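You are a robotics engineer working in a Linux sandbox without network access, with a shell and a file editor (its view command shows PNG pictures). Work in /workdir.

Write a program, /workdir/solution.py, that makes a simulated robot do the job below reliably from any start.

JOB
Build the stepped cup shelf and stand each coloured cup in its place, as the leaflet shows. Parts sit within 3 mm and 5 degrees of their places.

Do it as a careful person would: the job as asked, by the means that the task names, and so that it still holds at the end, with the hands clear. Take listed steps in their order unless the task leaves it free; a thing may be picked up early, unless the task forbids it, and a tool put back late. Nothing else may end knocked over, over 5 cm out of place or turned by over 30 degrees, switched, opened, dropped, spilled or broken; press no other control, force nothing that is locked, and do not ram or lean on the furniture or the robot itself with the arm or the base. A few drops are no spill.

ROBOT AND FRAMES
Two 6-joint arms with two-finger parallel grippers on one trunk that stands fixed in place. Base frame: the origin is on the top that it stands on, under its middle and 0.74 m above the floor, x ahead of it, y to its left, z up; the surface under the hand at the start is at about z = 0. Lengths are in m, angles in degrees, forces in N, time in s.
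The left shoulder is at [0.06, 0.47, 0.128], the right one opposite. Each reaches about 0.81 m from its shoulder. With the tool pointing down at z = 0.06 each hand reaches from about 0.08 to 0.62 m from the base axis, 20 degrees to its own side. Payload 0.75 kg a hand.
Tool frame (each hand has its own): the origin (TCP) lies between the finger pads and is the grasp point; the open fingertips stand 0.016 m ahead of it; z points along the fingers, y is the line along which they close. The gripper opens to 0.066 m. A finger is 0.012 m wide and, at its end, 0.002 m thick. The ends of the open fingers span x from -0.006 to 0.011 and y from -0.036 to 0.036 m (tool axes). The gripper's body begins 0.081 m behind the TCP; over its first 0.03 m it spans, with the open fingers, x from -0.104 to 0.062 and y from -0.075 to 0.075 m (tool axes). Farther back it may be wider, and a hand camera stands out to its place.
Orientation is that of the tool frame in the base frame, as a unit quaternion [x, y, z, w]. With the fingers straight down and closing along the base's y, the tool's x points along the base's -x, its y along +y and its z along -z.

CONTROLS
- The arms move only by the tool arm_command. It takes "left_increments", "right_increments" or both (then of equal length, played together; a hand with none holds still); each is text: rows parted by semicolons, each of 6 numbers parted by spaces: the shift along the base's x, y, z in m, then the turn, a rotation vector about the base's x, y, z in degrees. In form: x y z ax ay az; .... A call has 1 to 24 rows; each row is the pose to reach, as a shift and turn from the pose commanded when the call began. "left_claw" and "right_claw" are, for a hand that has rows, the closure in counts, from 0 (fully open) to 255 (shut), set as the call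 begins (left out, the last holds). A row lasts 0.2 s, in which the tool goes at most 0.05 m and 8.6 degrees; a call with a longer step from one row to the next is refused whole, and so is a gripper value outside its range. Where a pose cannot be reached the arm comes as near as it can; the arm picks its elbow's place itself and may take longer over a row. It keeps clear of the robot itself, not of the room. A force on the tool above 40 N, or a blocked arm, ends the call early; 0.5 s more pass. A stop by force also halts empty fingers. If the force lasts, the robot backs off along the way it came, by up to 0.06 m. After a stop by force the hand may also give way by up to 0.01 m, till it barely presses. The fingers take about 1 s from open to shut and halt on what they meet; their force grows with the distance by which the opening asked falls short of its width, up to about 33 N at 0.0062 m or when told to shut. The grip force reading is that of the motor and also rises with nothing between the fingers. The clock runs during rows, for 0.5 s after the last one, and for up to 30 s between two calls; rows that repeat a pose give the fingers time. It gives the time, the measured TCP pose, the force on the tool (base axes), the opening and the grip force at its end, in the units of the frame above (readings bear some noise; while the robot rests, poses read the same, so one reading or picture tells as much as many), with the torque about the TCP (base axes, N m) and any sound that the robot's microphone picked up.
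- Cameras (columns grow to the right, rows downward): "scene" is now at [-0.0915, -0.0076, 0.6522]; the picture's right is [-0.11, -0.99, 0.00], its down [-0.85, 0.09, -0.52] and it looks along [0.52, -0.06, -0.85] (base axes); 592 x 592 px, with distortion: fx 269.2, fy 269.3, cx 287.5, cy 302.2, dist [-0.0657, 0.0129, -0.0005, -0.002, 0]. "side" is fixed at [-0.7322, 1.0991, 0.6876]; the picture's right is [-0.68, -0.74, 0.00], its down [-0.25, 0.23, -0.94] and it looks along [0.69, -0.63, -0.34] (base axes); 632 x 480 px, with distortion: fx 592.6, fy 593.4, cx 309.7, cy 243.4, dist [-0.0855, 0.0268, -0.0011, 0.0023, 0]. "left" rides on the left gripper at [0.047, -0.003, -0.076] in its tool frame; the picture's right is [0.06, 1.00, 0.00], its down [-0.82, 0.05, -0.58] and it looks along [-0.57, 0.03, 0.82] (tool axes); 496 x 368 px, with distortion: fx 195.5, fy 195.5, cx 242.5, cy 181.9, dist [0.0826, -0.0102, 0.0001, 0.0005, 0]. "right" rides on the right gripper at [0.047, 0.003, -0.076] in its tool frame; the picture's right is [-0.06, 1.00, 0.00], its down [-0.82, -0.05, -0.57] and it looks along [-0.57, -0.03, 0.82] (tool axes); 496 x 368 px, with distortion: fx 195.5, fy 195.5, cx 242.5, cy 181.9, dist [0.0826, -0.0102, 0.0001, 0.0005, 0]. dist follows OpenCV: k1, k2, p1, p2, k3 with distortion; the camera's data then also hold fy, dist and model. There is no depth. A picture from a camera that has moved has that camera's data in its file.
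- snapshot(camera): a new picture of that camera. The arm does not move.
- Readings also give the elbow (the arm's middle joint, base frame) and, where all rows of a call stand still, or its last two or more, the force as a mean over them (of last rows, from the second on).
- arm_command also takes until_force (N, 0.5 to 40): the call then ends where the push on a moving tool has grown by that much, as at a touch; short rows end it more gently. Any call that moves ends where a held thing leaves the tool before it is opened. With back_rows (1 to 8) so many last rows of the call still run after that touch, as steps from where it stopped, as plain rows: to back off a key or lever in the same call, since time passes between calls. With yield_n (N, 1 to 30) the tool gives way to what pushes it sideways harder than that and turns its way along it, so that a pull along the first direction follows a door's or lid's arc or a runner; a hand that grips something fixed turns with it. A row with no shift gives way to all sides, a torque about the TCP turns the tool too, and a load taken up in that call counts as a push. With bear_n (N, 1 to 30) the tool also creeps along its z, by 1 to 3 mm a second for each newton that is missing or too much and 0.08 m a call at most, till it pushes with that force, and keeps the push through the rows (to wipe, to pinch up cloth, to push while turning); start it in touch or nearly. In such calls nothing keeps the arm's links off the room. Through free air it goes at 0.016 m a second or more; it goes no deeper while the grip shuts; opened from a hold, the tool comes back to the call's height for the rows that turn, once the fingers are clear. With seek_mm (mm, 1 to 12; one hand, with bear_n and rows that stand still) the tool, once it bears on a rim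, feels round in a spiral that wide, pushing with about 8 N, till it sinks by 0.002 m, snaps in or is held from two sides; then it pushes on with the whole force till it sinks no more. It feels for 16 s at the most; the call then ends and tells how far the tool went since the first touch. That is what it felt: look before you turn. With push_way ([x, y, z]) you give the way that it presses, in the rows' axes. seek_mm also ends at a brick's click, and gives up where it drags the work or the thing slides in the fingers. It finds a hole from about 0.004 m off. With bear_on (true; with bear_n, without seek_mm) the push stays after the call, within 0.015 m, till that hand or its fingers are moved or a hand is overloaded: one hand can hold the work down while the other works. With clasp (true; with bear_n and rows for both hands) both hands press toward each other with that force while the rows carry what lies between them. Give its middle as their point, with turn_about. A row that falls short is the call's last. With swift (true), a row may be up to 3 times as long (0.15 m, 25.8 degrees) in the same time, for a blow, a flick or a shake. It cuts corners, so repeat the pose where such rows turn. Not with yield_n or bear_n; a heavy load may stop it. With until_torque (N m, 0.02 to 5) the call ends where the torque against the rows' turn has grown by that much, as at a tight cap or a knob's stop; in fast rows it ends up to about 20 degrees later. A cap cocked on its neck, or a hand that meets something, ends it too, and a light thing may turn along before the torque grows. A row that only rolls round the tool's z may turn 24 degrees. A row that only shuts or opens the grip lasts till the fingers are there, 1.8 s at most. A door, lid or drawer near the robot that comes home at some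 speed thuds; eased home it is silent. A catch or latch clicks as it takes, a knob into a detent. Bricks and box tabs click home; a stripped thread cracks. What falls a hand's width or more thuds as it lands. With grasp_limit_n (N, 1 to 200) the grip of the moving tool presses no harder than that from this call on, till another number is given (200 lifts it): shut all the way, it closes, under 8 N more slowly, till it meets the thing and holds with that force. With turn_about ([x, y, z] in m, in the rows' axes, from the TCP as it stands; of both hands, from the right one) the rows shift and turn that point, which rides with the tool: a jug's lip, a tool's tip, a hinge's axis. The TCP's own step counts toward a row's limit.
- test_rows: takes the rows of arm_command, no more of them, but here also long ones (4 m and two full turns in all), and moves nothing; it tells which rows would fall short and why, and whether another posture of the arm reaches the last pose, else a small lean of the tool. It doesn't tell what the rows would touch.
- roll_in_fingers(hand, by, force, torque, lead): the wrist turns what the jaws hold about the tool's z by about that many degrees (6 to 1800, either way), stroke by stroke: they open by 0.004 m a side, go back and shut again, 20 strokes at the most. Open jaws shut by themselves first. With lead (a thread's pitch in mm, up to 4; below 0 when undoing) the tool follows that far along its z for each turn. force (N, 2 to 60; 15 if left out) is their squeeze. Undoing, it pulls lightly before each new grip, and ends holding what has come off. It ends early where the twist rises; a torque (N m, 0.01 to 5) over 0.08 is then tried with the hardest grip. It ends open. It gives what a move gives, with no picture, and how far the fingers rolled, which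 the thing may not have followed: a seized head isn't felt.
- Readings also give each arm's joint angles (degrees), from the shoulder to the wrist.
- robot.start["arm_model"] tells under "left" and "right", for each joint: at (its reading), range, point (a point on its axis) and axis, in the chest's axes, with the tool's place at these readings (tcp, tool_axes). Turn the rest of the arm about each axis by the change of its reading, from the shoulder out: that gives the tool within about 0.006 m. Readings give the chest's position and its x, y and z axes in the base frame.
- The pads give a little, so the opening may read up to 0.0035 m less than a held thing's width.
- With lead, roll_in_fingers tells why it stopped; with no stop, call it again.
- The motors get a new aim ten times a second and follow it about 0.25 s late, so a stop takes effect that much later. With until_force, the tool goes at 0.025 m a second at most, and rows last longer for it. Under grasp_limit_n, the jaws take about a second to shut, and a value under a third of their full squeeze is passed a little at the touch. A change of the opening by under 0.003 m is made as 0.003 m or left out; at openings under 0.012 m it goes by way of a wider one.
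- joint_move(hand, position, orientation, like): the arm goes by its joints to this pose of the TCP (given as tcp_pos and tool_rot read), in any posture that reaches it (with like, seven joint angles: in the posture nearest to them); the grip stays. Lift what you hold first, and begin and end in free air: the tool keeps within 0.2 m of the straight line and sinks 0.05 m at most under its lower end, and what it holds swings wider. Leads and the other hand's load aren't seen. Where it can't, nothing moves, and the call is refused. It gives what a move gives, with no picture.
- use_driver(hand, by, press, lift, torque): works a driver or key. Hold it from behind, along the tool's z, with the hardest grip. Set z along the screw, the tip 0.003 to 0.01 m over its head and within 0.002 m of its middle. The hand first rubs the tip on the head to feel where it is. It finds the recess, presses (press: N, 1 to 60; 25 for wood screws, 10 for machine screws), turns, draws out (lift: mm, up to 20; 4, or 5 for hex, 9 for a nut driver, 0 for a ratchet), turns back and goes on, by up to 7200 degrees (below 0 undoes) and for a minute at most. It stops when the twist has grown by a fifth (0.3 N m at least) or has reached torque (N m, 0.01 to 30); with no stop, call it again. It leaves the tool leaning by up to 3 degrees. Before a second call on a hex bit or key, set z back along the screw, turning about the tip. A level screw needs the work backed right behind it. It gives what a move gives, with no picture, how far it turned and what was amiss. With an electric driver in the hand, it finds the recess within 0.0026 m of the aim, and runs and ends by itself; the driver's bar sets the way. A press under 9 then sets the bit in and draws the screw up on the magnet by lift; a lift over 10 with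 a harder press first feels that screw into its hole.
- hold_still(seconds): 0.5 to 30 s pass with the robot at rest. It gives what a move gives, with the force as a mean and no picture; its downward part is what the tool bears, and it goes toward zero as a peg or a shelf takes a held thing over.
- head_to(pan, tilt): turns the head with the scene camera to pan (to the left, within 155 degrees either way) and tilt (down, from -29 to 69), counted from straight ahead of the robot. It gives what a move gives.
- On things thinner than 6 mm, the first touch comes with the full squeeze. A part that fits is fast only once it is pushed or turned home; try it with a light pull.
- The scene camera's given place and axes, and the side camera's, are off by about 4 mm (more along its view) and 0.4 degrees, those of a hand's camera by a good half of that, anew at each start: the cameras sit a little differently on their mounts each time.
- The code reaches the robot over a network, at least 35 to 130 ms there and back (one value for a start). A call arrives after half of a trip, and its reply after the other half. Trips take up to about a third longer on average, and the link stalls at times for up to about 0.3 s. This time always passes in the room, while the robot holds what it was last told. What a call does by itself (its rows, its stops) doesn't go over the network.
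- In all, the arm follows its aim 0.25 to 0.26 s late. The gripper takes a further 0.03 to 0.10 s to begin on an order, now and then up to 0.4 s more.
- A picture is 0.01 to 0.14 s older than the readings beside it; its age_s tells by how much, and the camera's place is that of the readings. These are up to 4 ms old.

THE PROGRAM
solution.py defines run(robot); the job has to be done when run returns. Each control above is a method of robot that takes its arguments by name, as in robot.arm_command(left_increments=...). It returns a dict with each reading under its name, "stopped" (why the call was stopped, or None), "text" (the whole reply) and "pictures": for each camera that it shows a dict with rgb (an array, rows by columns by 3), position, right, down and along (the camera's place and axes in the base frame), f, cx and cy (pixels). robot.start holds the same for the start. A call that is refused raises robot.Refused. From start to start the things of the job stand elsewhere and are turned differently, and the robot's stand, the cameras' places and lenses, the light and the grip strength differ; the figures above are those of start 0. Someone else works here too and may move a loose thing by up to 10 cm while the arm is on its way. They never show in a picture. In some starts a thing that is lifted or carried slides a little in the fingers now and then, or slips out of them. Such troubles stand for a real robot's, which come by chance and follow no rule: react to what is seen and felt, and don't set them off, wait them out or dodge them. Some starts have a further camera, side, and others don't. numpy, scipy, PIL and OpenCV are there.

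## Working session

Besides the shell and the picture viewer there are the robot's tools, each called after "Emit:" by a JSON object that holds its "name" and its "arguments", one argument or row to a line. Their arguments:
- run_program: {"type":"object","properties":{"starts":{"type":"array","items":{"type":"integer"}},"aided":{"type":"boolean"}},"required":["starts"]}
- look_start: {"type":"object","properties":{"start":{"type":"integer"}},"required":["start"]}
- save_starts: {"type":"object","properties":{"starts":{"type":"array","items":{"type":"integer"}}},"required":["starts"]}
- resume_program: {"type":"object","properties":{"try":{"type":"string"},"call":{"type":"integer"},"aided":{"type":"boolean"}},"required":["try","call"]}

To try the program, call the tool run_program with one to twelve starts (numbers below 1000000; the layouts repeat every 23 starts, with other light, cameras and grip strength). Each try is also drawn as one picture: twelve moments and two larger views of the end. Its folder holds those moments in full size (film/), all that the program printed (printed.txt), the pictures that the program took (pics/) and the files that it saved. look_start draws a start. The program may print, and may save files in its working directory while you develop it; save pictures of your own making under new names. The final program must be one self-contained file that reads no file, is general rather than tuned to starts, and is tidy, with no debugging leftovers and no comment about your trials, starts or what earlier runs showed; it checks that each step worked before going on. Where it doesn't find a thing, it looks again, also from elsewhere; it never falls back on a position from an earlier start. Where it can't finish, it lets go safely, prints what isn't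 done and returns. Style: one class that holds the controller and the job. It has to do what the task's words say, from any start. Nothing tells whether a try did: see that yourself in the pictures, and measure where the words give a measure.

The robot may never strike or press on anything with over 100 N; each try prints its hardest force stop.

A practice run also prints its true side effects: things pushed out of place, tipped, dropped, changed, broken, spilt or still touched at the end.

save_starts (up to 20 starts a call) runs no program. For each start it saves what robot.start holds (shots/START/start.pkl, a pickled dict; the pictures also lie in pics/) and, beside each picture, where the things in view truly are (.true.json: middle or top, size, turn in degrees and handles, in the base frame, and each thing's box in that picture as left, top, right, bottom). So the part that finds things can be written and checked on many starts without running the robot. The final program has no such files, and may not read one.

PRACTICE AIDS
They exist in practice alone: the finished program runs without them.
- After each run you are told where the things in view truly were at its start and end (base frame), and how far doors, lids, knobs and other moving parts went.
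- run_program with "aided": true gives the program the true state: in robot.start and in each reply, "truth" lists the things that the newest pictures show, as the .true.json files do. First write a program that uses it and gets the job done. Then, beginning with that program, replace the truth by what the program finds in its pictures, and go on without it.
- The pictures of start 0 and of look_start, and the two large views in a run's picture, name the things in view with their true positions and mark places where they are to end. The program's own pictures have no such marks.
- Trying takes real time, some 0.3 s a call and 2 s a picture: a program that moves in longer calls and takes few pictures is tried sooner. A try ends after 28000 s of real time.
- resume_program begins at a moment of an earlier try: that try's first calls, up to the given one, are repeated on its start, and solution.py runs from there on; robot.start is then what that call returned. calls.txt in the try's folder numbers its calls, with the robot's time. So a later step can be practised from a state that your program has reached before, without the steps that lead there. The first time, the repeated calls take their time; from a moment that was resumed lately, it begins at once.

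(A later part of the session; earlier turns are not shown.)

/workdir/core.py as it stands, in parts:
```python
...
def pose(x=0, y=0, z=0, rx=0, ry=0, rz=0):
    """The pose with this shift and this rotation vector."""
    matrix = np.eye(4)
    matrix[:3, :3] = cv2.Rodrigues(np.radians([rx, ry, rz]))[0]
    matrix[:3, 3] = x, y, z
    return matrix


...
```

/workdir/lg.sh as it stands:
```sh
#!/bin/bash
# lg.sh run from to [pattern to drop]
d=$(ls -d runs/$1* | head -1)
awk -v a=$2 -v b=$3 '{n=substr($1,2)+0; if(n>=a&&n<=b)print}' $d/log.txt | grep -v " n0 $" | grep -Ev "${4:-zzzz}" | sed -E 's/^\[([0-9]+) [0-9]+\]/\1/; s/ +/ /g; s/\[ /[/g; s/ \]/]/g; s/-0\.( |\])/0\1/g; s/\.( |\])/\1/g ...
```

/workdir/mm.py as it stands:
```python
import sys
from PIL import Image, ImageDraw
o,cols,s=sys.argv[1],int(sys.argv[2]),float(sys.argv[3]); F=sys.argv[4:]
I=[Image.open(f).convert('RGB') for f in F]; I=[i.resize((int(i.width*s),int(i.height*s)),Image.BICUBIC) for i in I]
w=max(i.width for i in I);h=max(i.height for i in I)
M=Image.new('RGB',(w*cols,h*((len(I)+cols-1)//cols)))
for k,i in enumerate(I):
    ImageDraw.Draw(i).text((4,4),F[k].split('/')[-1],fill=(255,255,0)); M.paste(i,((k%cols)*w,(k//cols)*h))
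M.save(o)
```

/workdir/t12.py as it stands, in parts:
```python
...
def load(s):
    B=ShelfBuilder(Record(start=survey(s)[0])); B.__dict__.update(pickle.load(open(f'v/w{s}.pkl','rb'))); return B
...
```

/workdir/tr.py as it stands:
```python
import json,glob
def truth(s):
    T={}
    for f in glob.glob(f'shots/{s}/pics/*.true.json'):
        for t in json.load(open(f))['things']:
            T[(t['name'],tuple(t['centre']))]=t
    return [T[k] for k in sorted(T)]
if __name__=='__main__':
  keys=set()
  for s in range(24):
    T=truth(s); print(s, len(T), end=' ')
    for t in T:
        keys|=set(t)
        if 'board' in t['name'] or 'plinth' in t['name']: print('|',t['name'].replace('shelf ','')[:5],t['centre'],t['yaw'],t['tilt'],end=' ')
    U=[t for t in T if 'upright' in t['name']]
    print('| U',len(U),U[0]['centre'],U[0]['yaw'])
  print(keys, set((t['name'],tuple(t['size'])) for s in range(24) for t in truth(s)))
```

```bash
cd /workdir && ./lg.sh 014_start1 24 112 "fit (red|green|yellow|short|upright|white|blue|plinth)|settle|travel|claw|look|follow 1 .*F \[.* -[2-4]\.?[0-9]?\]"| head -60; grep -c "follow 12" runs/014_start1/log.txt; grep -h STOP runs/014_start*/log.txt | cut -c1-200
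```

```text
24 fit fingers 1 m0.87 n59 [-0.1 -2.5 0.2 0 0 0]
24 plinth true-est [-0.8 2 0 0.1]
24 ===== slide_plinth cpu 13
24 PICK long right lean 10 ease 1.00 [155.8 -129.9 8.5]
29 plinth true-est [-0.2 0.2 0 -0.3]
29 fit long 1 m0.56 n214 [0.4 0.6 -2.6 0 0.3 -0.7]
32 follow 1 miss [1.5 -1.6] F [1.1 0.4 2.1]
34 follow 1 miss [1.1 -1.3] F [-0.2 0.7 -5.3]
34 PUT long
35 STOP arm_command stopped in row 3 (right hand): the held thing left the tool; the commanded pose is now the measured one None
35 TROUBLE the right arm was stopped: stopped in row 3 (right hand): the held thing left the tool; the commanded pose is now the measured one
37 ===== slide_plinth cpu 16
37 PICK white left lean 10 ease 1.00 [170.6 95.8 15.4]
43 fit long 1 m0.05 n55 [0 -2.3 0.2 0 0.1 0.5]
43 plinth true-est [-0.3 -8.7 0 -0.3]
49 follow 1 miss [1.1 -1.1] F [-1 -0.8 2.5]
51 PUT white
53 plinth true-est [-0.3 -8.7 0 -0.3]
53 held true-est [-0.9 0.1 1.8] yaw 126/149.9 tilt 1/0.5
59 follow 1 miss [0.3 -0.3] F [1 -0.3 2.5]
61 ===== slide_plinth cpu 45
63 plinth true-est [-1.2 -0.4 0 -0.3]
70 follow 1 miss [2.1 7.7] F [-3 3.7 15.5]
70 TROUBLE the finger has missed the plinth's slot
72 follow 1 miss [0.6 -0.5] F [0.5 0.2 -3]
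72 ===== slide_plinth cpu 46
74 plinth true-est [-1.1 -0.3 0 -0.3]
77 follow 1 miss [0.3 0.9] F [-0.6 0.7 5.3]
79 follow 12 miss [7 -0.6] F [6 -7.4 -3.5]
83 plinth true-est [-2.9 -0.4 0 0.2]
83 ===== slide_plinth cpu 48
85 plinth true-est [-3 -0.3 0 0.2]
89 follow 1 miss [0.4 -0.5] F [1.6 0.9 5.7]
91 follow 12 miss [5.3 -1.4] F [4.1 -5.3 -3.6]
95 plinth true-est [-2.9 -0.4 0 -0.1]
95 ===== slide_plinth cpu 51
97 plinth true-est [-2.6 -0.5 0 -0.1]
101 follow 1 miss [0.4 0.1] F [0.6 1.1 8.3]
103 follow 12 miss [5.1 -1.2] F [4.8 -5.1 -3.6]
107 plinth true-est [-3 0 0 0.1]
107 ===== slide_plinth cpu 53
109 plinth true-est [-2.9 -0.1 0 0.1]
112 follow 1 miss [1.8 -0.4] F [-0.4 -0.1 4.6]
17
[35 103] STOP arm_command stopped in row 3 (right hand): the held thing left the tool; the commanded pose is now the measured one None
[537 1051] STOP arm_command stopped in row 12 (right hand): the force on the tool passed its limit at 44 N (the readings are from after the stop); the commanded pose is now the measured one None
[539 1054] STOP arm_command stopped in row 5 (right hand): the force on the tool passed its limit at 40 N (the readings are from after the stop); the commanded pose is now the measured one None
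[284 623] STOP arm_command stopped in row 5 (right hand): the held thing left the tool; the commanded pose is now the measured one None
```

```bash
cd /workdir && F="fit (red|green|yellow|short|upright|blue|plinth)|travel|look|plinth true"; ./lg.sh 014_start2 112 130 "$F"; echo ---3; ./lg.sh 014_start3 195 226 "fit (red|green|yellow|short|upright|blue|white)|travel|claw"
```

```text
112 follow 1 miss [26.4 120.9] F [-0.4 -1.7 1.6]
114 fit white 1 m0.39 n23 [0.8 0 0.1 -0.1 0.6 0]
114 held true-est [1.1 -0.7 -0.5] yaw 100/168.7 tilt 6/6.3
119 settle 5 [26 120.4]
121 follow 1 miss [26.2 120.3] F [0.1 0.8 1.6]
123 fit white 1 m0.41 n21 [0.1 0 0 -0.1 0.2 0]
123 held true-est [0.5 -0.9 -0.8] yaw 100/168.8 tilt 5/5.9
128 settle 5 [26.8 121.1]
130 follow 1 miss [26.1 120.9] F [-0.1 -0.2 1.7]
---3
196 fit plinth 6 m0.54 n303 [-0.2 0.8 -0.2 0 -0.1 0.2]
196 fit plinth 6 m0.58 n304 [-0.3 1.2 -0.2 0 -0.1 0.5]
196 look right shelf True off [0.2 -0.3 0.2 -1.6 0.7 1.3 -0.1 0.3 -0.3 -0.2 0 0] w66.0
196 plinth true-est [-1.5 -0.7 0 -0.8]
196 PICK long right lean 10 ease 0.70 [353.7 -306 11.8]
199 fit medium 1 m0.17 n175 [-1.9 3.4 0.8 -0.2 0 0.6]
199 look right shelf False off [0.2 -0.3 0.2 -1.6 0.7 1.3 -0.1 0.3 -0.3 -0.2 0 0] w66.0
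199 plinth true-est [-1.5 -0.7 0 -0.8]
199 fit long 1 m0.64 n216 [-8.1 -7.4 6.4 -0.3 -0.5 -0.3]
199 TROUBLE the long part lies a little elsewhere
201 follow 1 miss [1.5 0.1] F [0.4 -0.2 -3.3]
201 ===== build_in 5 cpu 41
204 fit plinth 6 m0.56 n304 [0 0.1 -0.1 0 0 0]
204 fit plinth 6 m0.56 n304 [0.1 0.2 -0.1 0 0 0]
204 look right shelf True off [0.2 -0.4 0.2 -1.6 0.7 1.3 -0.1 0.3 -0.3 -0.2 0 0] w66.0
204 plinth true-est [-1.6 -0.8 0 -0.8]
204 PICK long right lean 10 ease 0.73 [346.2 -314 18.3]
207 fit medium 1 m0.15 n180 [-2.1 4.8 0.1 -0.2 -0.1 1.4]
207 look right shelf False off [0.2 -0.4 0.2 -1.6 0.7 1.3 -0.1 0.3 -0.3 -0.2 0 0] w66.0
207 plinth true-est [-1.6 -0.8 0 -0.8]
207 fit long 1 m0.64 n213 [0.4 0.1 0.8 0.1 -0.3 0.1]
209 settle 2 [1 -0.9]
210 follow 1 miss [2 -1.5] F [0.3 -0.3 2.1]
212 follow 1 miss [1.7 0.1] F [0.7 0.3 -5]
212 PUT long
215 fit long 1 m0.62 n237 [-1.7 0 0.2 0.1 0.1 0]
215 fit plinth 6 m0.56 n156 [-0.1 -0.2 -0.4 -0.1 0 0]
215 fit plinth 6 m0.56 n157 [0 -0.5 -0.3 -0.1 0 0.4]
215 look right shelf True off [0.3 -0.4 0.2 -1.8 0.6 1.4 0 0.3 -0.3 -0.2 0 0] w57.4
215 plinth true-est [-1.6 -0.7 0 -0.8]
215 held true-est [-0.7 0.6 0.9] yaw -78/-78.0 tilt 0/0.7
219 settle 3 [0.5 -0.9]
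220 follow 1 miss [4.4 16.9] F [0.7 3.9 15.6]
223 fit long 1 m0.64 n235 [0.1 0 -3.1 -0.2 -1 -0.1]
223 fit plinth 6 m0.60 n168 [0 -0.1 -0.1 -0.1 0 0]
223 fit plinth 6 m0.61 n168 [0 -0.3 -0.1 -0.1 0 0.3]
223 look right shelf True off [0.3 -0.4 0.3 -1.8 0.6 1.5 0.1 0.3 -0.3 -0.1 0 0] w57.4
223 plinth true-est [-1.6 -0.7 0 -0.8]
223 held true-est [-1.7 1.3 1] yaw -78/-78.5 tilt 1/1.3
```

```bash
cd /workdir && cat > t20.py <<'E'
import pickle,sys,glob,numpy as np
from dev import *
d=glob.glob(f'runs/{sys.argv[1]}*')[0]; a,b=int(sys.argv[2]),int(sys.argv[3]); name=sys.argv[4]; h=sys.argv[5]
for n,nm,k,r in pickle.load(open(d+'/calls.pkl','rb')):
    if a<=n<=b and nm=='arm_command':
        T=r.get('truth') or []; P=[t for t in T if 'plinth' in t['name']]; c=[t for t in T if name in t['name']]; tcp=np.array(r[h+'_tcp_pos'])*1000
        s=''
        if P and c:
            P=P[0]; t=min(c,key=lambda t:norm(np.array(t['centre'])*1000-tcp)); s=f"{(inv(pose(*np.array(P['centre'])*1000,rz=P['yaw']))@pose(*np.array(t['centre'])*1000))[:3,3].round(1)} y{t['yaw']} t{t['tilt']} P{P['centre'][:2]}{P['yaw']}"
        print(n,len(k.get(h+'_increments','').split(';')),tcp.round(1),r[h+'_contact_force'],s,r['stopped'] or '')
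E
python3 t20.py 014_start3 216 240 long right; python3 t20.py 014_start2 100 108 cup left; grep -A3 "PUT white" runs/014_start2/log.txt | tail -4|cut -c1-150; d=runs/014_start3; python3 mm.py v/a.jpg 3 0.53 $d/o0204.jpg $d/o0207.jpg $d/o0215.jpg
```

```text
216 6 [232.2  43.9 120.8] [-3.7, -7.8, -2.5] [ 1.4  1.8 97. ] y-78.0 t0 P[0.234, 0.04]-79.0 
217 1 [232.2  45.2 109.7] [0.6, 0.8, -0.3] [ 0.2  1.  86. ] y-78.0 t0 P[0.234, 0.04]-79.0 
218 1 [231.9  43.9 107.6] [3.3, 9.7, -1.4] [ 1.2  0.8 84. ] y-78.0 t1 P[0.234, 0.04]-79.0 
219 1 [232.8  44.8 108.9] [-0.4, 0.8, -3.7] [ 0.4  2.  85. ] y-78.0 t0 P[0.234, 0.04]-79.0 
220 5 [233.2  48.4 108.8] [0.7, 3.9, 15.6] [-3.5  2.7 85. ] y-78.0 t1 P[0.234, 0.04]-79.0 
221 9 [233.5  47.3 108.4] [-0.7, -3.0, 12.4] [-2.6  2.5 85. ] y-78.0 t0 P[0.234, 0.04]-79.0 
222 8 [158.7  28.6 127.5] [2.3, 8.8, -0.7] [  2.2 -72.7 105. ] y-78.0 t1 P[0.234, 0.04]-79.0 
224 5 [233.   44.6 125.7] [-3.0, -8.6, -3.7] [  0.4   2.  102. ] y-78.0 t1 P[0.234, 0.04]-79.0 
225 1 [232.2  44.  114.1] [0.1, 0.7, 0.5] [ 0.2  1.  91. ] y-78.0 t0 P[0.234, 0.04]-79.0 
226 1 [231.4  44.5 113.6] [-2.6, -6.8, -2.6] [ 0.  0. 90.] y-78.0 t1 P[0.234, 0.04]-79.0 
227 1 [233.8  45.5 115. ] [-0.6, 0.2, -0.2] [-0.4  3.1 92. ] y-78.0 t0 P[0.234, 0.04]-79.0 
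228 1 [233.4  43.6 111.3] [1.3, 4.8, 0.1] [ 1.4  1.8 88. ] y-78.0 t1 P[0.234, 0.04]-79.0 
229 1 [232.7  44.5 113.6] [-2.0, -4.9, -3.3] [ 0.4  2.  90. ] y-78.0 t1 P[0.234, 0.04]-79.0 
230 5 [233.1  47.7 108.4] [-0.4, 2.0, 13.0] [-3.5  2.7 85. ] y-78.0 t0 P[0.234, 0.04]-79.0 
231 9 [233.6  46.4 108.2] [-3.0, -6.1, 10.2] [-2.6  2.5 85. ] y-78.0 t0 P[0.234, 0.04]-79.0 
232 8 [160.8  28.5 129.7] [2.6, 9.7, -1.5] [  2.5 -70.8 107. ] y-78.0 t2 P[0.234, 0.04]-79.0 
234 5 [236.3  43.4 124.1] [-3.5, -8.2, -2.7] [  1.9   4.7 101. ] y-78.0 t1 P[0.234, 0.04]-79.0 
235 1 [235.6  43.9 113.7] [0.6, 2.7, -0.1] [ 0.8  3.9 90. ] y-78.0 t1 P[0.234, 0.04]-79.0 
236 1 [233.9  43.9 112.8] [0.9, 1.1, -0.7] [ 0.6  2.9 89. ] y-78.0 t1 P[0.234, 0.04]-79.0 
237 5 [232.8  48.9 108.4] [0.6, 3.0, 12.6] [-4.7  1.9 85. ] y-78.0 t0 P[0.234, 0.04]-79.0 
238 9 [233.4  46.8 108.3] [0.0, -2.0, 11.0] [-2.6  2.5 85. ] y-78.0 t0 P[0.234, 0.04]-79.0 
239 8 [159.5  29.5 130.6] [2.6, 7.8, -1.6] [  1.2 -72.6 108. ] y-78.0 t2 P[0.234, 0.04]-79.0 
100 5 [-14.1  96.1  75.5] [-0.7, 0.0, -4.4] [ -74.4 -196.4   53. ] y-128.0 t0 P[0.195, 0.033]-87.0 
101 24 [ -2.6  95.7 332.8] [0.5, 4.3, -4.0] [ -74.3 -194.4  308. ] y-138.0 t13 P[0.195, 0.033]-87.0 
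102 24 [ 25.9  79.  318.2] [-1.6, 5.5, -3.7] [ -57.9 -168.2  299. ] y147.0 t32 P[0.195, 0.033]-87.0 
103 24 [ 71.2  77.9 338.5] [-1.4, 2.2, -1.2] [ -54.5 -123.3  322. ] y101.0 t5 P[0.195, 0.033]-87.0 
104 12 [ 71.8 115.6 171.8] [2.2, -6.4, 0.4] [ -90.5 -121.4  155. ] y99.0 t7 P[0.195, 0.033]-87.0 
106 13 [ 72.6 111.  151.5] [0.0, -1.1, 2.1] [ -86.4 -120.6  135. ] y99.0 t6 P[0.195, 0.033]-87.0 
107 11 [ 74.9 107.1 141.3] [-0.4, -0.9, 2.3] [ -81.3 -118.9  125. ] y99.0 t6 P[0.195, 0.033]-87.0 
108 11 [ 79.  105.5 143.3] [-0.2, -0.5, 1.6] [ -80.1 -115.   127. ] y100.0 t6 P[0.195, 0.033]-87.0 
[100 228] PUT white
[104 247]   travel left [83.8 79.  56. ] room 5
[105 247]    fit white 1 m0.35 n28 [ 0.6  0.1  0.3 -0.3  0.3 -0. ]
[105 247]    fit yellow 1 m0.60 n30 [ 1.1  0.3 -0.  -0.   0.   0. ]
```

View /workdir/v/a.jpg

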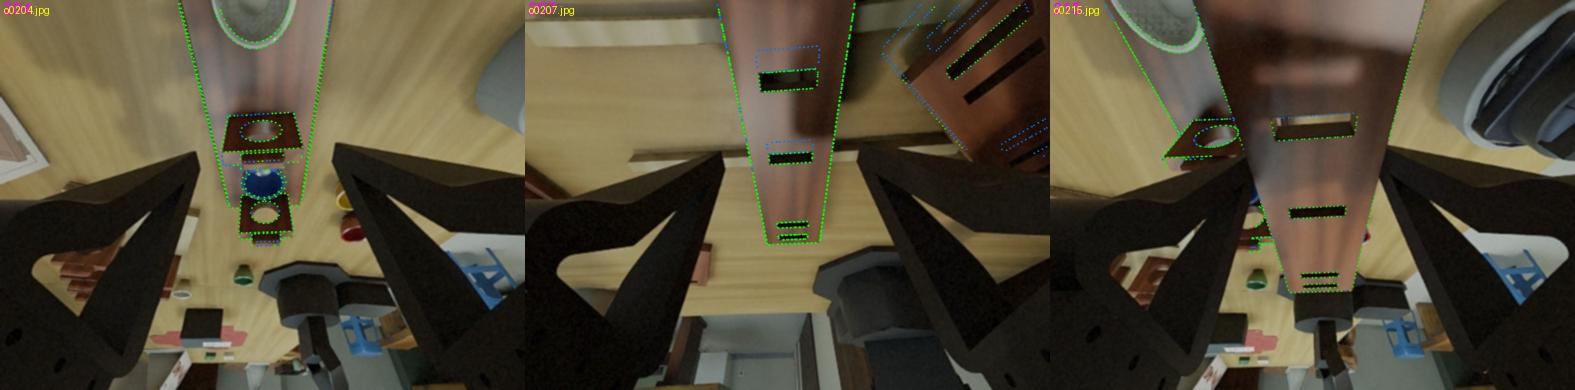

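```bash
cd /workdir && ls && wc -l src/*.py && cat src/a_head.py src/b_init.py
```

```text
base.py
base2.py
cal7.pkl
core.py
crop.py
dev.py
ed.py
fing.py
fit.py
geo.py
kin.py
leaf.py
leaf2.py
lg.sh
mk.py
mm.py
mont.py
mot.py
old_experiment.py
pics
rect1.py
rp.py
runs
shots
solution.py
src
start0
t1.py
t10.py
t11.py
t12.py
t13.py
t14.py
t15.py
t16.py
t17.py
t18.py
t19.py
t2.py
t20.py
t3.py
t4.py
t5.py
t6.py
t7.py
t8.py
t9.py
tr.py
v
  115 src/a_head.py
   14 src/b_init.py
  213 src/c_vision.py
  161 src/d_survey.py
  243 src/e_arm.py
  115 src/f_plan.py
  231 src/g_job.py
  161 src/z_dbg.py
 1253 total
"""Builds the stepped cup shelf and stands the cups in their places.

Lengths are in mm and angles in degrees; a pose is a 4 x 4 matrix in the base frame.
"""
from functools import reduce
from itertools import chain, permutations, product
from types import SimpleNamespace as Record

import cv2
import numpy as np
from numpy.linalg import inv, norm
from scipy.spatial import ConvexHull, cKDTree
from scipy.spatial.transform import Rotation

# The leaflet: what goes where along the plinth, and on which tier, in order.
STEPS = (("upright", -132, 0), ("upright", -30, 0), ("upright", 132, 0), ("white", 51, 0), ("blue", -81, 0),
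         ("long", 0, 1), ("upright", -110, 1), ("upright", 20, 1), ("upright", 110, 1),
         ("green", 65, 1), ("yellow", -45, 1),
         ("medium", 0, 2), ("upright", -88, 2), ("upright", -8, 2), ("red", 65, 2),
         ("short", -48, 3), ("white", -48, 3))
TIER = 68
PLINTH_SLOTS = (-132, -30, 132)
BOARDS = {"long": (290, (-132, -110, -30, 20, 110, 132)), "medium": (246, (-110, -88, -8, 20, 110)),
          "short": (110, (-40, 40))}
CUPS = ("blue", "red", "green", "yellow", "white")
CUP_PROFILE = ((10.5, -15.5), (13.0, -9.5), (17.5, -1.5), (20.3, 8.5), (22, 14.7))
RIM = 3
PLAIN, DARK, COLOURED = range(3)

# The mix of the red, green and blue shares that tells a material from its surroundings,
# and by how much it exceeds the table's.
TINTS = {"wood": ((1, -2, 1), 0.13), "white": ((-1, -1, 2), 0.3), "blue": ((-1, -1, 2), 0.9),
         "green": ((-2, 2, 0), 0.55), "yellow": ((1, 1, -2), 0.35), "red": ((2, -2, 0), 0.9)}

# The arm: each joint's link and axis, its range with a margin, and the lag that friction causes.
LINKS = (((0, 0, 0), 2), ((0, 0, 0), 1), ((59.55, 0, 300), 1), ((0, 0, 200), 2), ((0, 0, 100), 1), ((0, 0, 199.8), 2))
JOINT_RANGE = np.array([(-150, 150), (-90, 70), (36, 168), (-110, 110), (15, 122), (-172, 172)]).T
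FRICTION = np.array([0.22, 0.65, 0.5, 0.2, 0.18, 0.3])
OPENING = 66
HOVER = 50
CUP_GRIP = 14
SITE_X = (160, 180, 200)
PARKING = (280, 480, 300)
# How far the joints' readings and the hand's seat on the wrist may be off,
# and by how much that may change from one picture to the next.
ARM_DOUBT = (0.7, 0.6, 0.6, 2.5, 2.5, 2.5, 0.6, 0.6, 0.8, 0.25, 0.25, 0.1)
ARM_DRIFT = (0.015, 0.025, 0.025, 0.025, 0.025, 0.03, 0.15, 0.15, 0.15, 0.02, 0.02, 0.02)

# One finger, from the plane of its pad outward: what it may hide, and the outline of its tip.
FINGER_SHADE = (((-8, -1, 19), (8, -1, 19), (8, 4, 19), (-8, 4, 19), (22, -1, -45), (22, 42, -45),
                 (-20, -1, -45), (-20, 42, -45), (-20, 2, -75), (-20, 40, -75)),
                ((30, 3, -52), (30, 30, -52), (26, 3, -43), (26, 30, -43), (30, 3, -62), (30, 30, -62),
                 (0, 3, -78), (0, 32, -78), (0, 3, -43), (0, 30, -43)))
FINGER_BODY = ((-3, 9, 2, 16), (-7, 12, 11, 1), (-13, 16, 23, -20), (-20, 22, 38, -45), (-20, 30, 42, -65))
FINGER_TIP = ((9, 22.5, -5), (8.4, 0, 16), (-2.2, 0, 16), (-9, 1.85, -5))

# The map of the table.
CELL = 3
MAP_X, MAP_Y = np.meshgrid(np.arange(-90, 750, CELL), np.arange(-840, 660, CELL), indexing="ij")


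def pose(x=0, y=0, z=0, rx=0, ry=0, rz=0):
    """The pose with this shift and this rotation vector."""
    matrix = np.eye(4)
    matrix[:3, :3] = cv2.Rodrigues(np.radians([rx, ry, rz]))[0]
    matrix[:3, 3] = x, y, z
    return matrix


def numbers(matrix):
    """The shift and the rotation vector of a pose."""
    return np.r_[matrix[:3, 3], Rotation.from_matrix(matrix[:3, :3]).as_rotvec(degrees=True)]


def moved(matrix, points):
    return np.asarray(points) @ matrix[:3, :3].T + matrix[:3, 3]


def heading(matrix):
    return np.degrees(np.arctan2(matrix[1, 0], matrix[0, 0]))


def between(start, end, shift, turn):
    """Poses along the straight way from one pose to another, no more than this shift and turn apart."""
    way, spin = (end - start)[:3, 3], numbers(inv(start) @ end)[3:]
    count = 1 + int(max(norm(way) / shift, norm(spin) / turn))
    return [pose(*way * share) @ start @ pose(0, 0, 0, *spin * share) for share in np.arange(1, count + 1) / count]


def grid(*ranges):
    return np.array(list(product(*ranges)), float)


def ring(radius, z, count=12):
    angle = np.linspace(0, 2 * np.pi, count, endpoint=False)
    return np.c_[radius * np.cos(angle), radius * np.sin(angle), np.full(count, z)]


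def drum(radius, height):
    return np.vstack([ring(radius, 0), ring(radius, height)])


def solid(points):
    """The planes that bound the convex hull of the points."""
    return np.unique(ConvexHull(points).equations.round(5), axis=0)


# Points on the gripper's body, in the tool's frame, and on the forearm.
GRIPPER_BODY = np.vstack([grid(np.linspace(-45, 62, 8), np.linspace(-75, 75, 7), (-81,)),
                          grid(np.linspace(-104, 62, 7), (-45, -15, 15, 45), (-85, -111)),
                          grid((-104, -45, 10, 70), (-55, 0, 55), (-150,)), ring(45, -200, 8)])
FOREARM = np.vstack([ring(38, z, 8) for z in (100, 50, 0, -60, -120)])


class ShelfBuilder:
    """Looks, plans and moves the two arms till the shelf stands."""

    def __init__(self, robot):
        self.robot = robot
        self.shapes = self.make_shapes()
        self.arms = [self.make_arm("left", 1), self.make_arm("right", -1)]
        self.plinth = Record(kind="plinth", state="built", pose=pose(z=12), step=None)
        self.parts = [Record(kind=kind, state="fixed", pose=pose(x, y), step=None)
                      for kind, x, y in (("post", 0, 0), ("foot", 60, 470), ("foot", 60, -470))]
        self.walls = np.zeros((0, 3))
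        self.table = self.bare = self.clutter = self.site = None
        # The uncertainty of both arms' offsets and of the shelf's shift and turn.
        self.covariance = np.diag(np.r_[ARM_DOUBT, ARM_DOUBT, 8, 8, 1.5] ** 2)
```

```bash
cd /workdir && cat src/c_vision.py
```

```text
    # ------------------------------------------------------------------ shapes

    @staticmethod
    def shape(material, solids, lines=(), rings=()):
        """A model: convex solids, and points on its edges.

        A line is (start, end, what lies to its left); a ring is (pose, radius, what lies inside, slope
        of the wall), where a ring with a slope counts only where the wall turns out of sight.
        """
        rows = []
        for start, end, mark in lines:
            span = np.subtract(end, start)
            for share in np.linspace(1.5 / norm(span), 1 - 1.5 / norm(span), int(norm(span)) - 2):
                rows.append([*(start + share * span), *(span / norm(span)), 0, 0, 0, mark])
        for frame, radius, mark, slope in rings:
            for out in ring(1, 0, 96):
                wall = np.zeros(3) if slope is None else (out - [0, 0, slope]) / np.hypot(1, slope)
                rows.append([*moved(frame, radius * out), *frame[:3, :3] @ [-out[1], out[0], 0], *wall, mark])
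        rows = np.reshape(rows, (-1, 10))
        corners = np.vstack([*solids, rows[:, :3]])
        return Record(material=material, pieces=solids, solids=[solid(piece) for piece in solids],
                      points=rows[:, :3], tangents=rows[:, 3:6], walls=rows[:, 6:9], marks=rows[:, 9],
                      radius=norm(corners, axis=1).max(), height=np.ptp(corners[:, 2]))

    def wooden(self, boxes, slots=(), rings=()):
        """A model of boxes (length, width, bottom, top) with slots (x, z of the face)."""
        solids = [grid((-a / 2, a / 2), (-b / 2, b / 2), (low, high)) for a, b, low, high in boxes]
        lines = [(c[i], c[i | bit], PLAIN) for c in solids for i in range(8) for bit in (1, 2, 4) if not i & bit]
        for x, z in slots:
            mouth = grid((x - 4.5, x + 4.5), (-15.5, 15.5), (z,))[[0, 2, 3, 1]][::np.sign(z)]
            lines += [(mouth[i - 1], mouth[i], DARK) for i in range(4)]
        return self.shape("wood", solids, lines, rings)

    def make_shapes(self):
        shapes = {kind: self.wooden([(length, 58, -6, 6)], list(product(slots, (-6, 6))))
                  for kind, (length, slots) in BOARDS.items()}
        shapes["plinth"] = self.wooden([(310, 104, -12, -2), (300, 94, -2, 12)], [(x, 12) for x in PLINTH_SLOTS])
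        shapes["upright"] = self.wooden([(12, 58, -28, 28), (8, 30, 28, 38), (8, 30, -38, -28)],
                                        rings=[(pose(x, ry=90), 16.5, PLAIN, None) for x in (-6, 6)])
        radii, heights = np.array(CUP_PROFILE).T
        levels = np.linspace(heights[0], heights[-1], 17)
        wall = np.interp(levels, heights, radii)
        rings = [(pose(z=z), radius, PLAIN, slope) for z, radius, slope in zip(levels, wall, np.gradient(wall, levels))]
        rings += [(pose(z=heights[-1]), radii[-1], COLOURED, None), (pose(z=heights[-1]), radii[-1] - RIM, DARK, None)]
        bowl = np.vstack([ring(radius, z, 24) for radius, z in CUP_PROFILE])
        shapes.update({colour: self.shape(colour, [bowl], rings=rings) for colour in CUPS})
        tips = [(np.add(FINGER_TIP, (0, OPENING / 2, 0)) * (1, side, 1))[::side] for side in (1, -1)]
        shapes["fingers"] = self.shape(None, [], [(tip[i], tip[i + 1], DARK) for tip in tips for i in range(3)])
        sheet = np.array([(0, -210, 0), (0, 210, 0), (145, 210, 262), (145, -210, 262)])
        shapes["leaflet"] = self.shape("white", [np.vstack([sheet, grid((160,), (-210, 210), (0, 262))])],
                                       [(sheet[i - 1], sheet[i], PLAIN) for i in range(4)])
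        shapes["rack"] = self.shape(None, [grid((-102, 102), (-87, 87), (-8, 8))])
        shapes["post"] = self.shape(None, [drum(54, 10), np.vstack([drum(36, 70), ring(30, 450) - (105, 0, 0)])])
        shapes["foot"] = self.shape(None, [drum(108, 20), drum(64, 85), drum(40, 150)])
        return shapes

    # ------------------------------------------------------------------ pictures

    @staticmethod
    def make_view(picture):
        image = cv2.GaussianBlur(picture["rgb"].astype(np.float32), (0, 0), 0.7)
        eye = pose(*np.multiply(picture["position"], 1000))
        eye[:3, :3] = Rotation.from_matrix(np.c_[picture["right"], picture["down"], picture["along"]]).as_matrix()
        lens = [[picture["f"], 0, picture["cx"]], [0, picture.get("fy", picture["f"]), picture["cy"]], [0, 0, 1]]
        return Record(image=image, eye=eye, lens=np.array(lens), dist=np.array(picture.get("dist", [0] * 5), float),
                      slopes=[cv2.Sobel(image, -1, dx, 1 - dx, scale=0.125) for dx in (1, 0)],
                      free=np.pad(np.ones(np.subtract(image.shape[:2], 6), np.uint8), 3))

    @staticmethod
    def project(view, points):
        seen = moved(inv(view.eye), points)
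        x, y = (seen[:, :2] / np.maximum(seen[:, 2:], 1e-3)).T
        r2 = np.minimum(x * x + y * y, 3)
        k1, k2, p1, p2, k3 = view.dist
        gain = 1 + r2 * (k1 + r2 * (k2 + r2 * k3))
        bent = np.c_[x * gain + 2 * p1 * x * y + p2 * (r2 + 2 * x * x), y * gain + 2 * p2 * x * y + p1 * (r2 + 2 * y * y)]
        return np.clip(bent @ view.lens[:2, :2] + view.lens[:2, 2], -1e4, 1e4)

    @staticmethod
    def rays(view, pixels):
        flat = cv2.undistortPoints(pixels.reshape(-1, 1, 2), view.lens, view.dist)[:, 0]
        return np.c_[flat, np.ones(len(flat))] @ view.eye[:3, :3].T

    @staticmethod
    def sample(image, pixels):
        return cv2.remap(image, pixels.astype(np.float32), None, cv2.INTER_LINEAR)

    def cover(self, view, mask, points):
        """Clears the mask where the convex hull of the points shows."""
        seen = moved(inv(view.eye), points)
        corners = np.asarray(points)[ConvexHull(seen[:, :2] / np.maximum(seen[:, 2:], 1)).vertices]
        border = np.vstack(np.linspace(corners, np.roll(corners, -1, 0), 10, axis=1))
        cv2.fillPoly(mask, [self.project(view, border).round().astype(np.int32)], 0)

    def first_hit(self, origin, rays, parts, places, shrink=0.0):
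        """How far each ray goes till it meets a part, and that part's index (-1 for none)."""
        reach, index = np.full(len(rays), np.inf), np.full(len(rays), -1)
        units = rays / norm(rays, axis=1)[:, None]
        for i, (part, place) in enumerate(zip(parts, places)):
            shape, offset = self.shapes[part.kind], place[:3, 3] - origin
            near = np.flatnonzero(offset @ offset - (units @ offset) ** 2 < (shape.radius + 2) ** 2)
            for planes in shape.solids:
                normals = planes[:, :3] @ place[:3, :3].T
                rate = rays[near] @ normals.T + 1e-12
                cross = (normals @ offset - planes[:, 3] - shrink) / rate
                enter = np.where(rate < 0, cross, 0).max(1)
                hit = (enter < np.where(rate > 0, cross, np.inf).min(1)) & (enter < reach[near])
                reach[near[hit]], index[near[hit]] = enter[hit], i
        return reach, index

    def outline(self, view, parts, places, others):
        """The points of the parts' edges that ought to show, about four pixels apart."""
        origin, rows = view.eye[:3, 3], []
        for i, (part, place) in enumerate(zip(parts, places)):
            shape = self.shapes[part.kind]
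            points = moved(place, shape.points)
            pixels, sight = self.project(view, points), points - origin
            # A glazed wall that faces downward mirrors the table and shows no edge.
            walls = shape.walls @ place[:3, :3].T
            shown = (np.abs((walls * sight).sum(1)) < 0.07 * norm(sight, axis=1)) & (walls[:, 2] > -0.1)
            k = np.flatnonzero(shown & (self.sample(view.free, pixels[None])[0] > 0) & (sight @ view.eye[:3, 2] > 20))
            along = self.project(view, points[k] + shape.tangents[k] @ place[:3, :3].T) - pixels[k]
            step = norm(along, axis=1) + 1e-9
            keep = np.diff(np.r_[0, np.cumsum(step)] // 4) > 0
            rows.append(np.c_[points[k], pixels[k], along[:, ::-1] * (1, -1) / step[:, None],
                              np.full(len(k), i), shape.marks[k]][keep])
        parts, places, rows = [*parts, *others], [*places, *(part.pose for part in others)], np.vstack(rows)
        rows = rows[self.first_hit(origin, rows[:, :3] - origin, parts, places, 0.3)[0] > 1]
        if len(rows) < 8:
            return None
        edge = Record(points=rows[:, :3], pixels=rows[:, 3:5], normals=rows[:, 5:7], part=rows[:, 7].astype(int),
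                      dark=rows[:, 8] == DARK, weight=np.ones(len(rows)))
        materials = np.array([str(self.shapes[part.kind].material) for part in parts] + [""])
        sides = [materials[self.first_hit(origin, self.rays(view, edge.pixels + side * edge.normals), parts, places)[1]]
                 == materials[edge.part] for side in (0.7, -0.7)]
        tints = np.array([TINTS[name][0] if name in TINTS else (0, 0, 0) for name in materials])
        edge.tint = tints[edge.part] * np.where(rows[:, 8] == COLOURED, 1, sides[0].astype(int) - sides[1])[:, None]
        # Edges that lie side by side blur into one and count for less.
        i, j = cKDTree(edge.pixels).query_pairs(3.6, output_type="ndarray").T
        apart = np.abs(((edge.pixels[i] - edge.pixels[j]) * edge.normals[i]).sum(1))
        crowded = (np.abs((edge.normals[i] * edge.normals[j]).sum(1)) > 0.9) & (apart > 0.5) & (apart < 2.8)
        edge.weight[i[crowded]] = edge.weight[j[crowded]] = 0.3
        return edge

    def edge_candidates(self, view, edge, reach):
        """For each outline point the five likeliest edges along its normal: offsets and strengths."""
        offsets = np.arange(-reach - 2.0, reach + 3)
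        normal = edge.normals[:, None]
        pixels = edge.pixels[:, None] + offsets[:, None] * normal
        colour, dx, dy = (sum(self.sample(layer, pixels + k * normal[..., ::-1] * (1, -1)) for k in (-1.2, 0, 1.2)) / 3
                          for layer in (view.image, *view.slopes))
        across = norm(dx * normal[..., :1] + dy * normal[..., 1:], axis=2)
        along = norm(dx * normal[..., 1:] - dy * normal[..., :1], axis=2)[:, 2:-2]
        before, peak, after = across[:, 1:-3], across[:, 2:-2], across[:, 3:-1]
        strength = np.maximum(peak - along - 0.8, 0) / (colour[:, 2:-2].mean(2) + 25)
        strength /= strength + 0.05
        tint = (colour * edge.tint[:, None]).sum(2) / (colour.sum(2) + 30)
        light = np.log(colour[..., 0] + 10)
        by_tint = np.clip(0.3 + (tint[:, 4:] - tint[:, :-4]) / 0.08, 0.1, 1)
        by_shade = np.clip(0.4 - (light[:, 4:] - light[:, :-4]) / 0.2, 0.15, 1)
        strength *= np.where(edge.tint.any(1)[:, None], by_tint, np.where(edge.dark[:, None], by_shade, 0.8))
        strength *= (peak >= before) & (peak > after) & (self.sample(view.free, pixels[:, 2:-2]) > 0)
        found = offsets[2:-2] + 0.5 * (before - after) / np.minimum(before - 2 * peak + after, -1e-6)
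        best = np.argsort(-strength, axis=1)[:, :5]
        return np.take_along_axis(found, best, 1), np.take_along_axis(strength, best, 1) * edge.weight[:, None]

    def fit(self, view, parts, blocks, ignored=()):
        """Moves the parts' models, as one body, onto the picture's edges.

        A block (frame, root) is a way in which they may move: a shift and a turn in that frame,
        which is the root times a vector of independent unknowns of unit spread.
        """
        def motions(state):
            return [frame @ pose(*root @ state) @ inv(frame) for frame, root in blocks]

        def places(state):
            return [reduce(np.matmul, motions(state)) @ part.pose for part in parts]

        state, random = np.zeros(blocks[0][1].shape[1]), np.random.default_rng(0)
        # The points of one edge err alike, so in the end each is trusted only a little.
        for stage, (widest, trust) in enumerate(((30, 1), (6, 0.4), (3, 0.15))):
            edge = self.outline(view, parts, places(state), self.without(*parts, *ignored))
            if edge is None:
                return Record(match=0, score=0, count=0, edge=None)
            pull = np.stack([((self.project(view, edge.points + 0.1 * axis) - edge.pixels) * edge.normals).sum(1) * 10
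                             for axis in np.eye(3)], 1)
            slope = sum(np.c_[pull @ frame[:3, :3], np.radians(np.cross(edge.points - frame[:3, 3], pull))
                              @ frame[:3, :3]] @ root for frame, root in blocks)
            reach = int(np.clip(2.5 * np.percentile(norm(slope, axis=1), 80), 3, widest))
            found, strength = self.edge_candidates(view, edge, reach)
            tries = np.tile(state, (1 if stage else 20 + 3 * reach, 1))
            tries[1:] += random.normal(size=tries[1:].shape) * random.uniform(0.3, 1.5, (len(tries) - 1, 1))
            for width in np.geomspace(max(reach / 3.5, 1), 0.7, 6 if stage else 10):
                votes = strength * np.exp(-0.5 * ((found - ((tries - state) @ slope.T)[..., None]) / width) ** 2)
                aim, weight = (votes * found).sum(2) / (votes.sum(2) + 1e-9), trust * votes.max(2) / width ** 2
                certainty = slope.T * weight[:, None] @ slope + np.eye(len(state))
                tries = np.linalg.solve(certainty, ((weight * (aim + slope @ state)) @ slope)[..., None])[..., 0]
            votes = (strength * np.exp(-0.5 * (found - ((tries - state) @ slope.T)[..., None]) ** 2)).max(2)
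            scores = votes.sum(1) - 0.5 * (tries ** 2).sum(1)
            best = scores.argmax()
            state = tries[best]
        # A model that has slid along its long edges still matches those: the worst direction counts.
        edge.votes, telling = votes[best], (pull / norm(pull, axis=1)[:, None] @ ring(1, 0, 16).T) ** 2
        return Record(edge=edge, state=state, spread=inv(certainty[best]), motions=motions(state), places=places(state),
                      score=scores[best], count=edge.weight.sum(),
                      match=((edge.votes @ telling + 0.3) / (edge.weight @ telling + 1)).min())

    def refit(self, view, parts, doubt, ignored=(), frame=None):
        """Fits parts whose pose is known but for these six standard deviations."""
        if frame is None:
            frame = pose(*np.mean([part.pose[:3, 3] for part in parts], 0))
        return self.fit(view, parts, [(frame, np.diag(doubt))], ignored)
```

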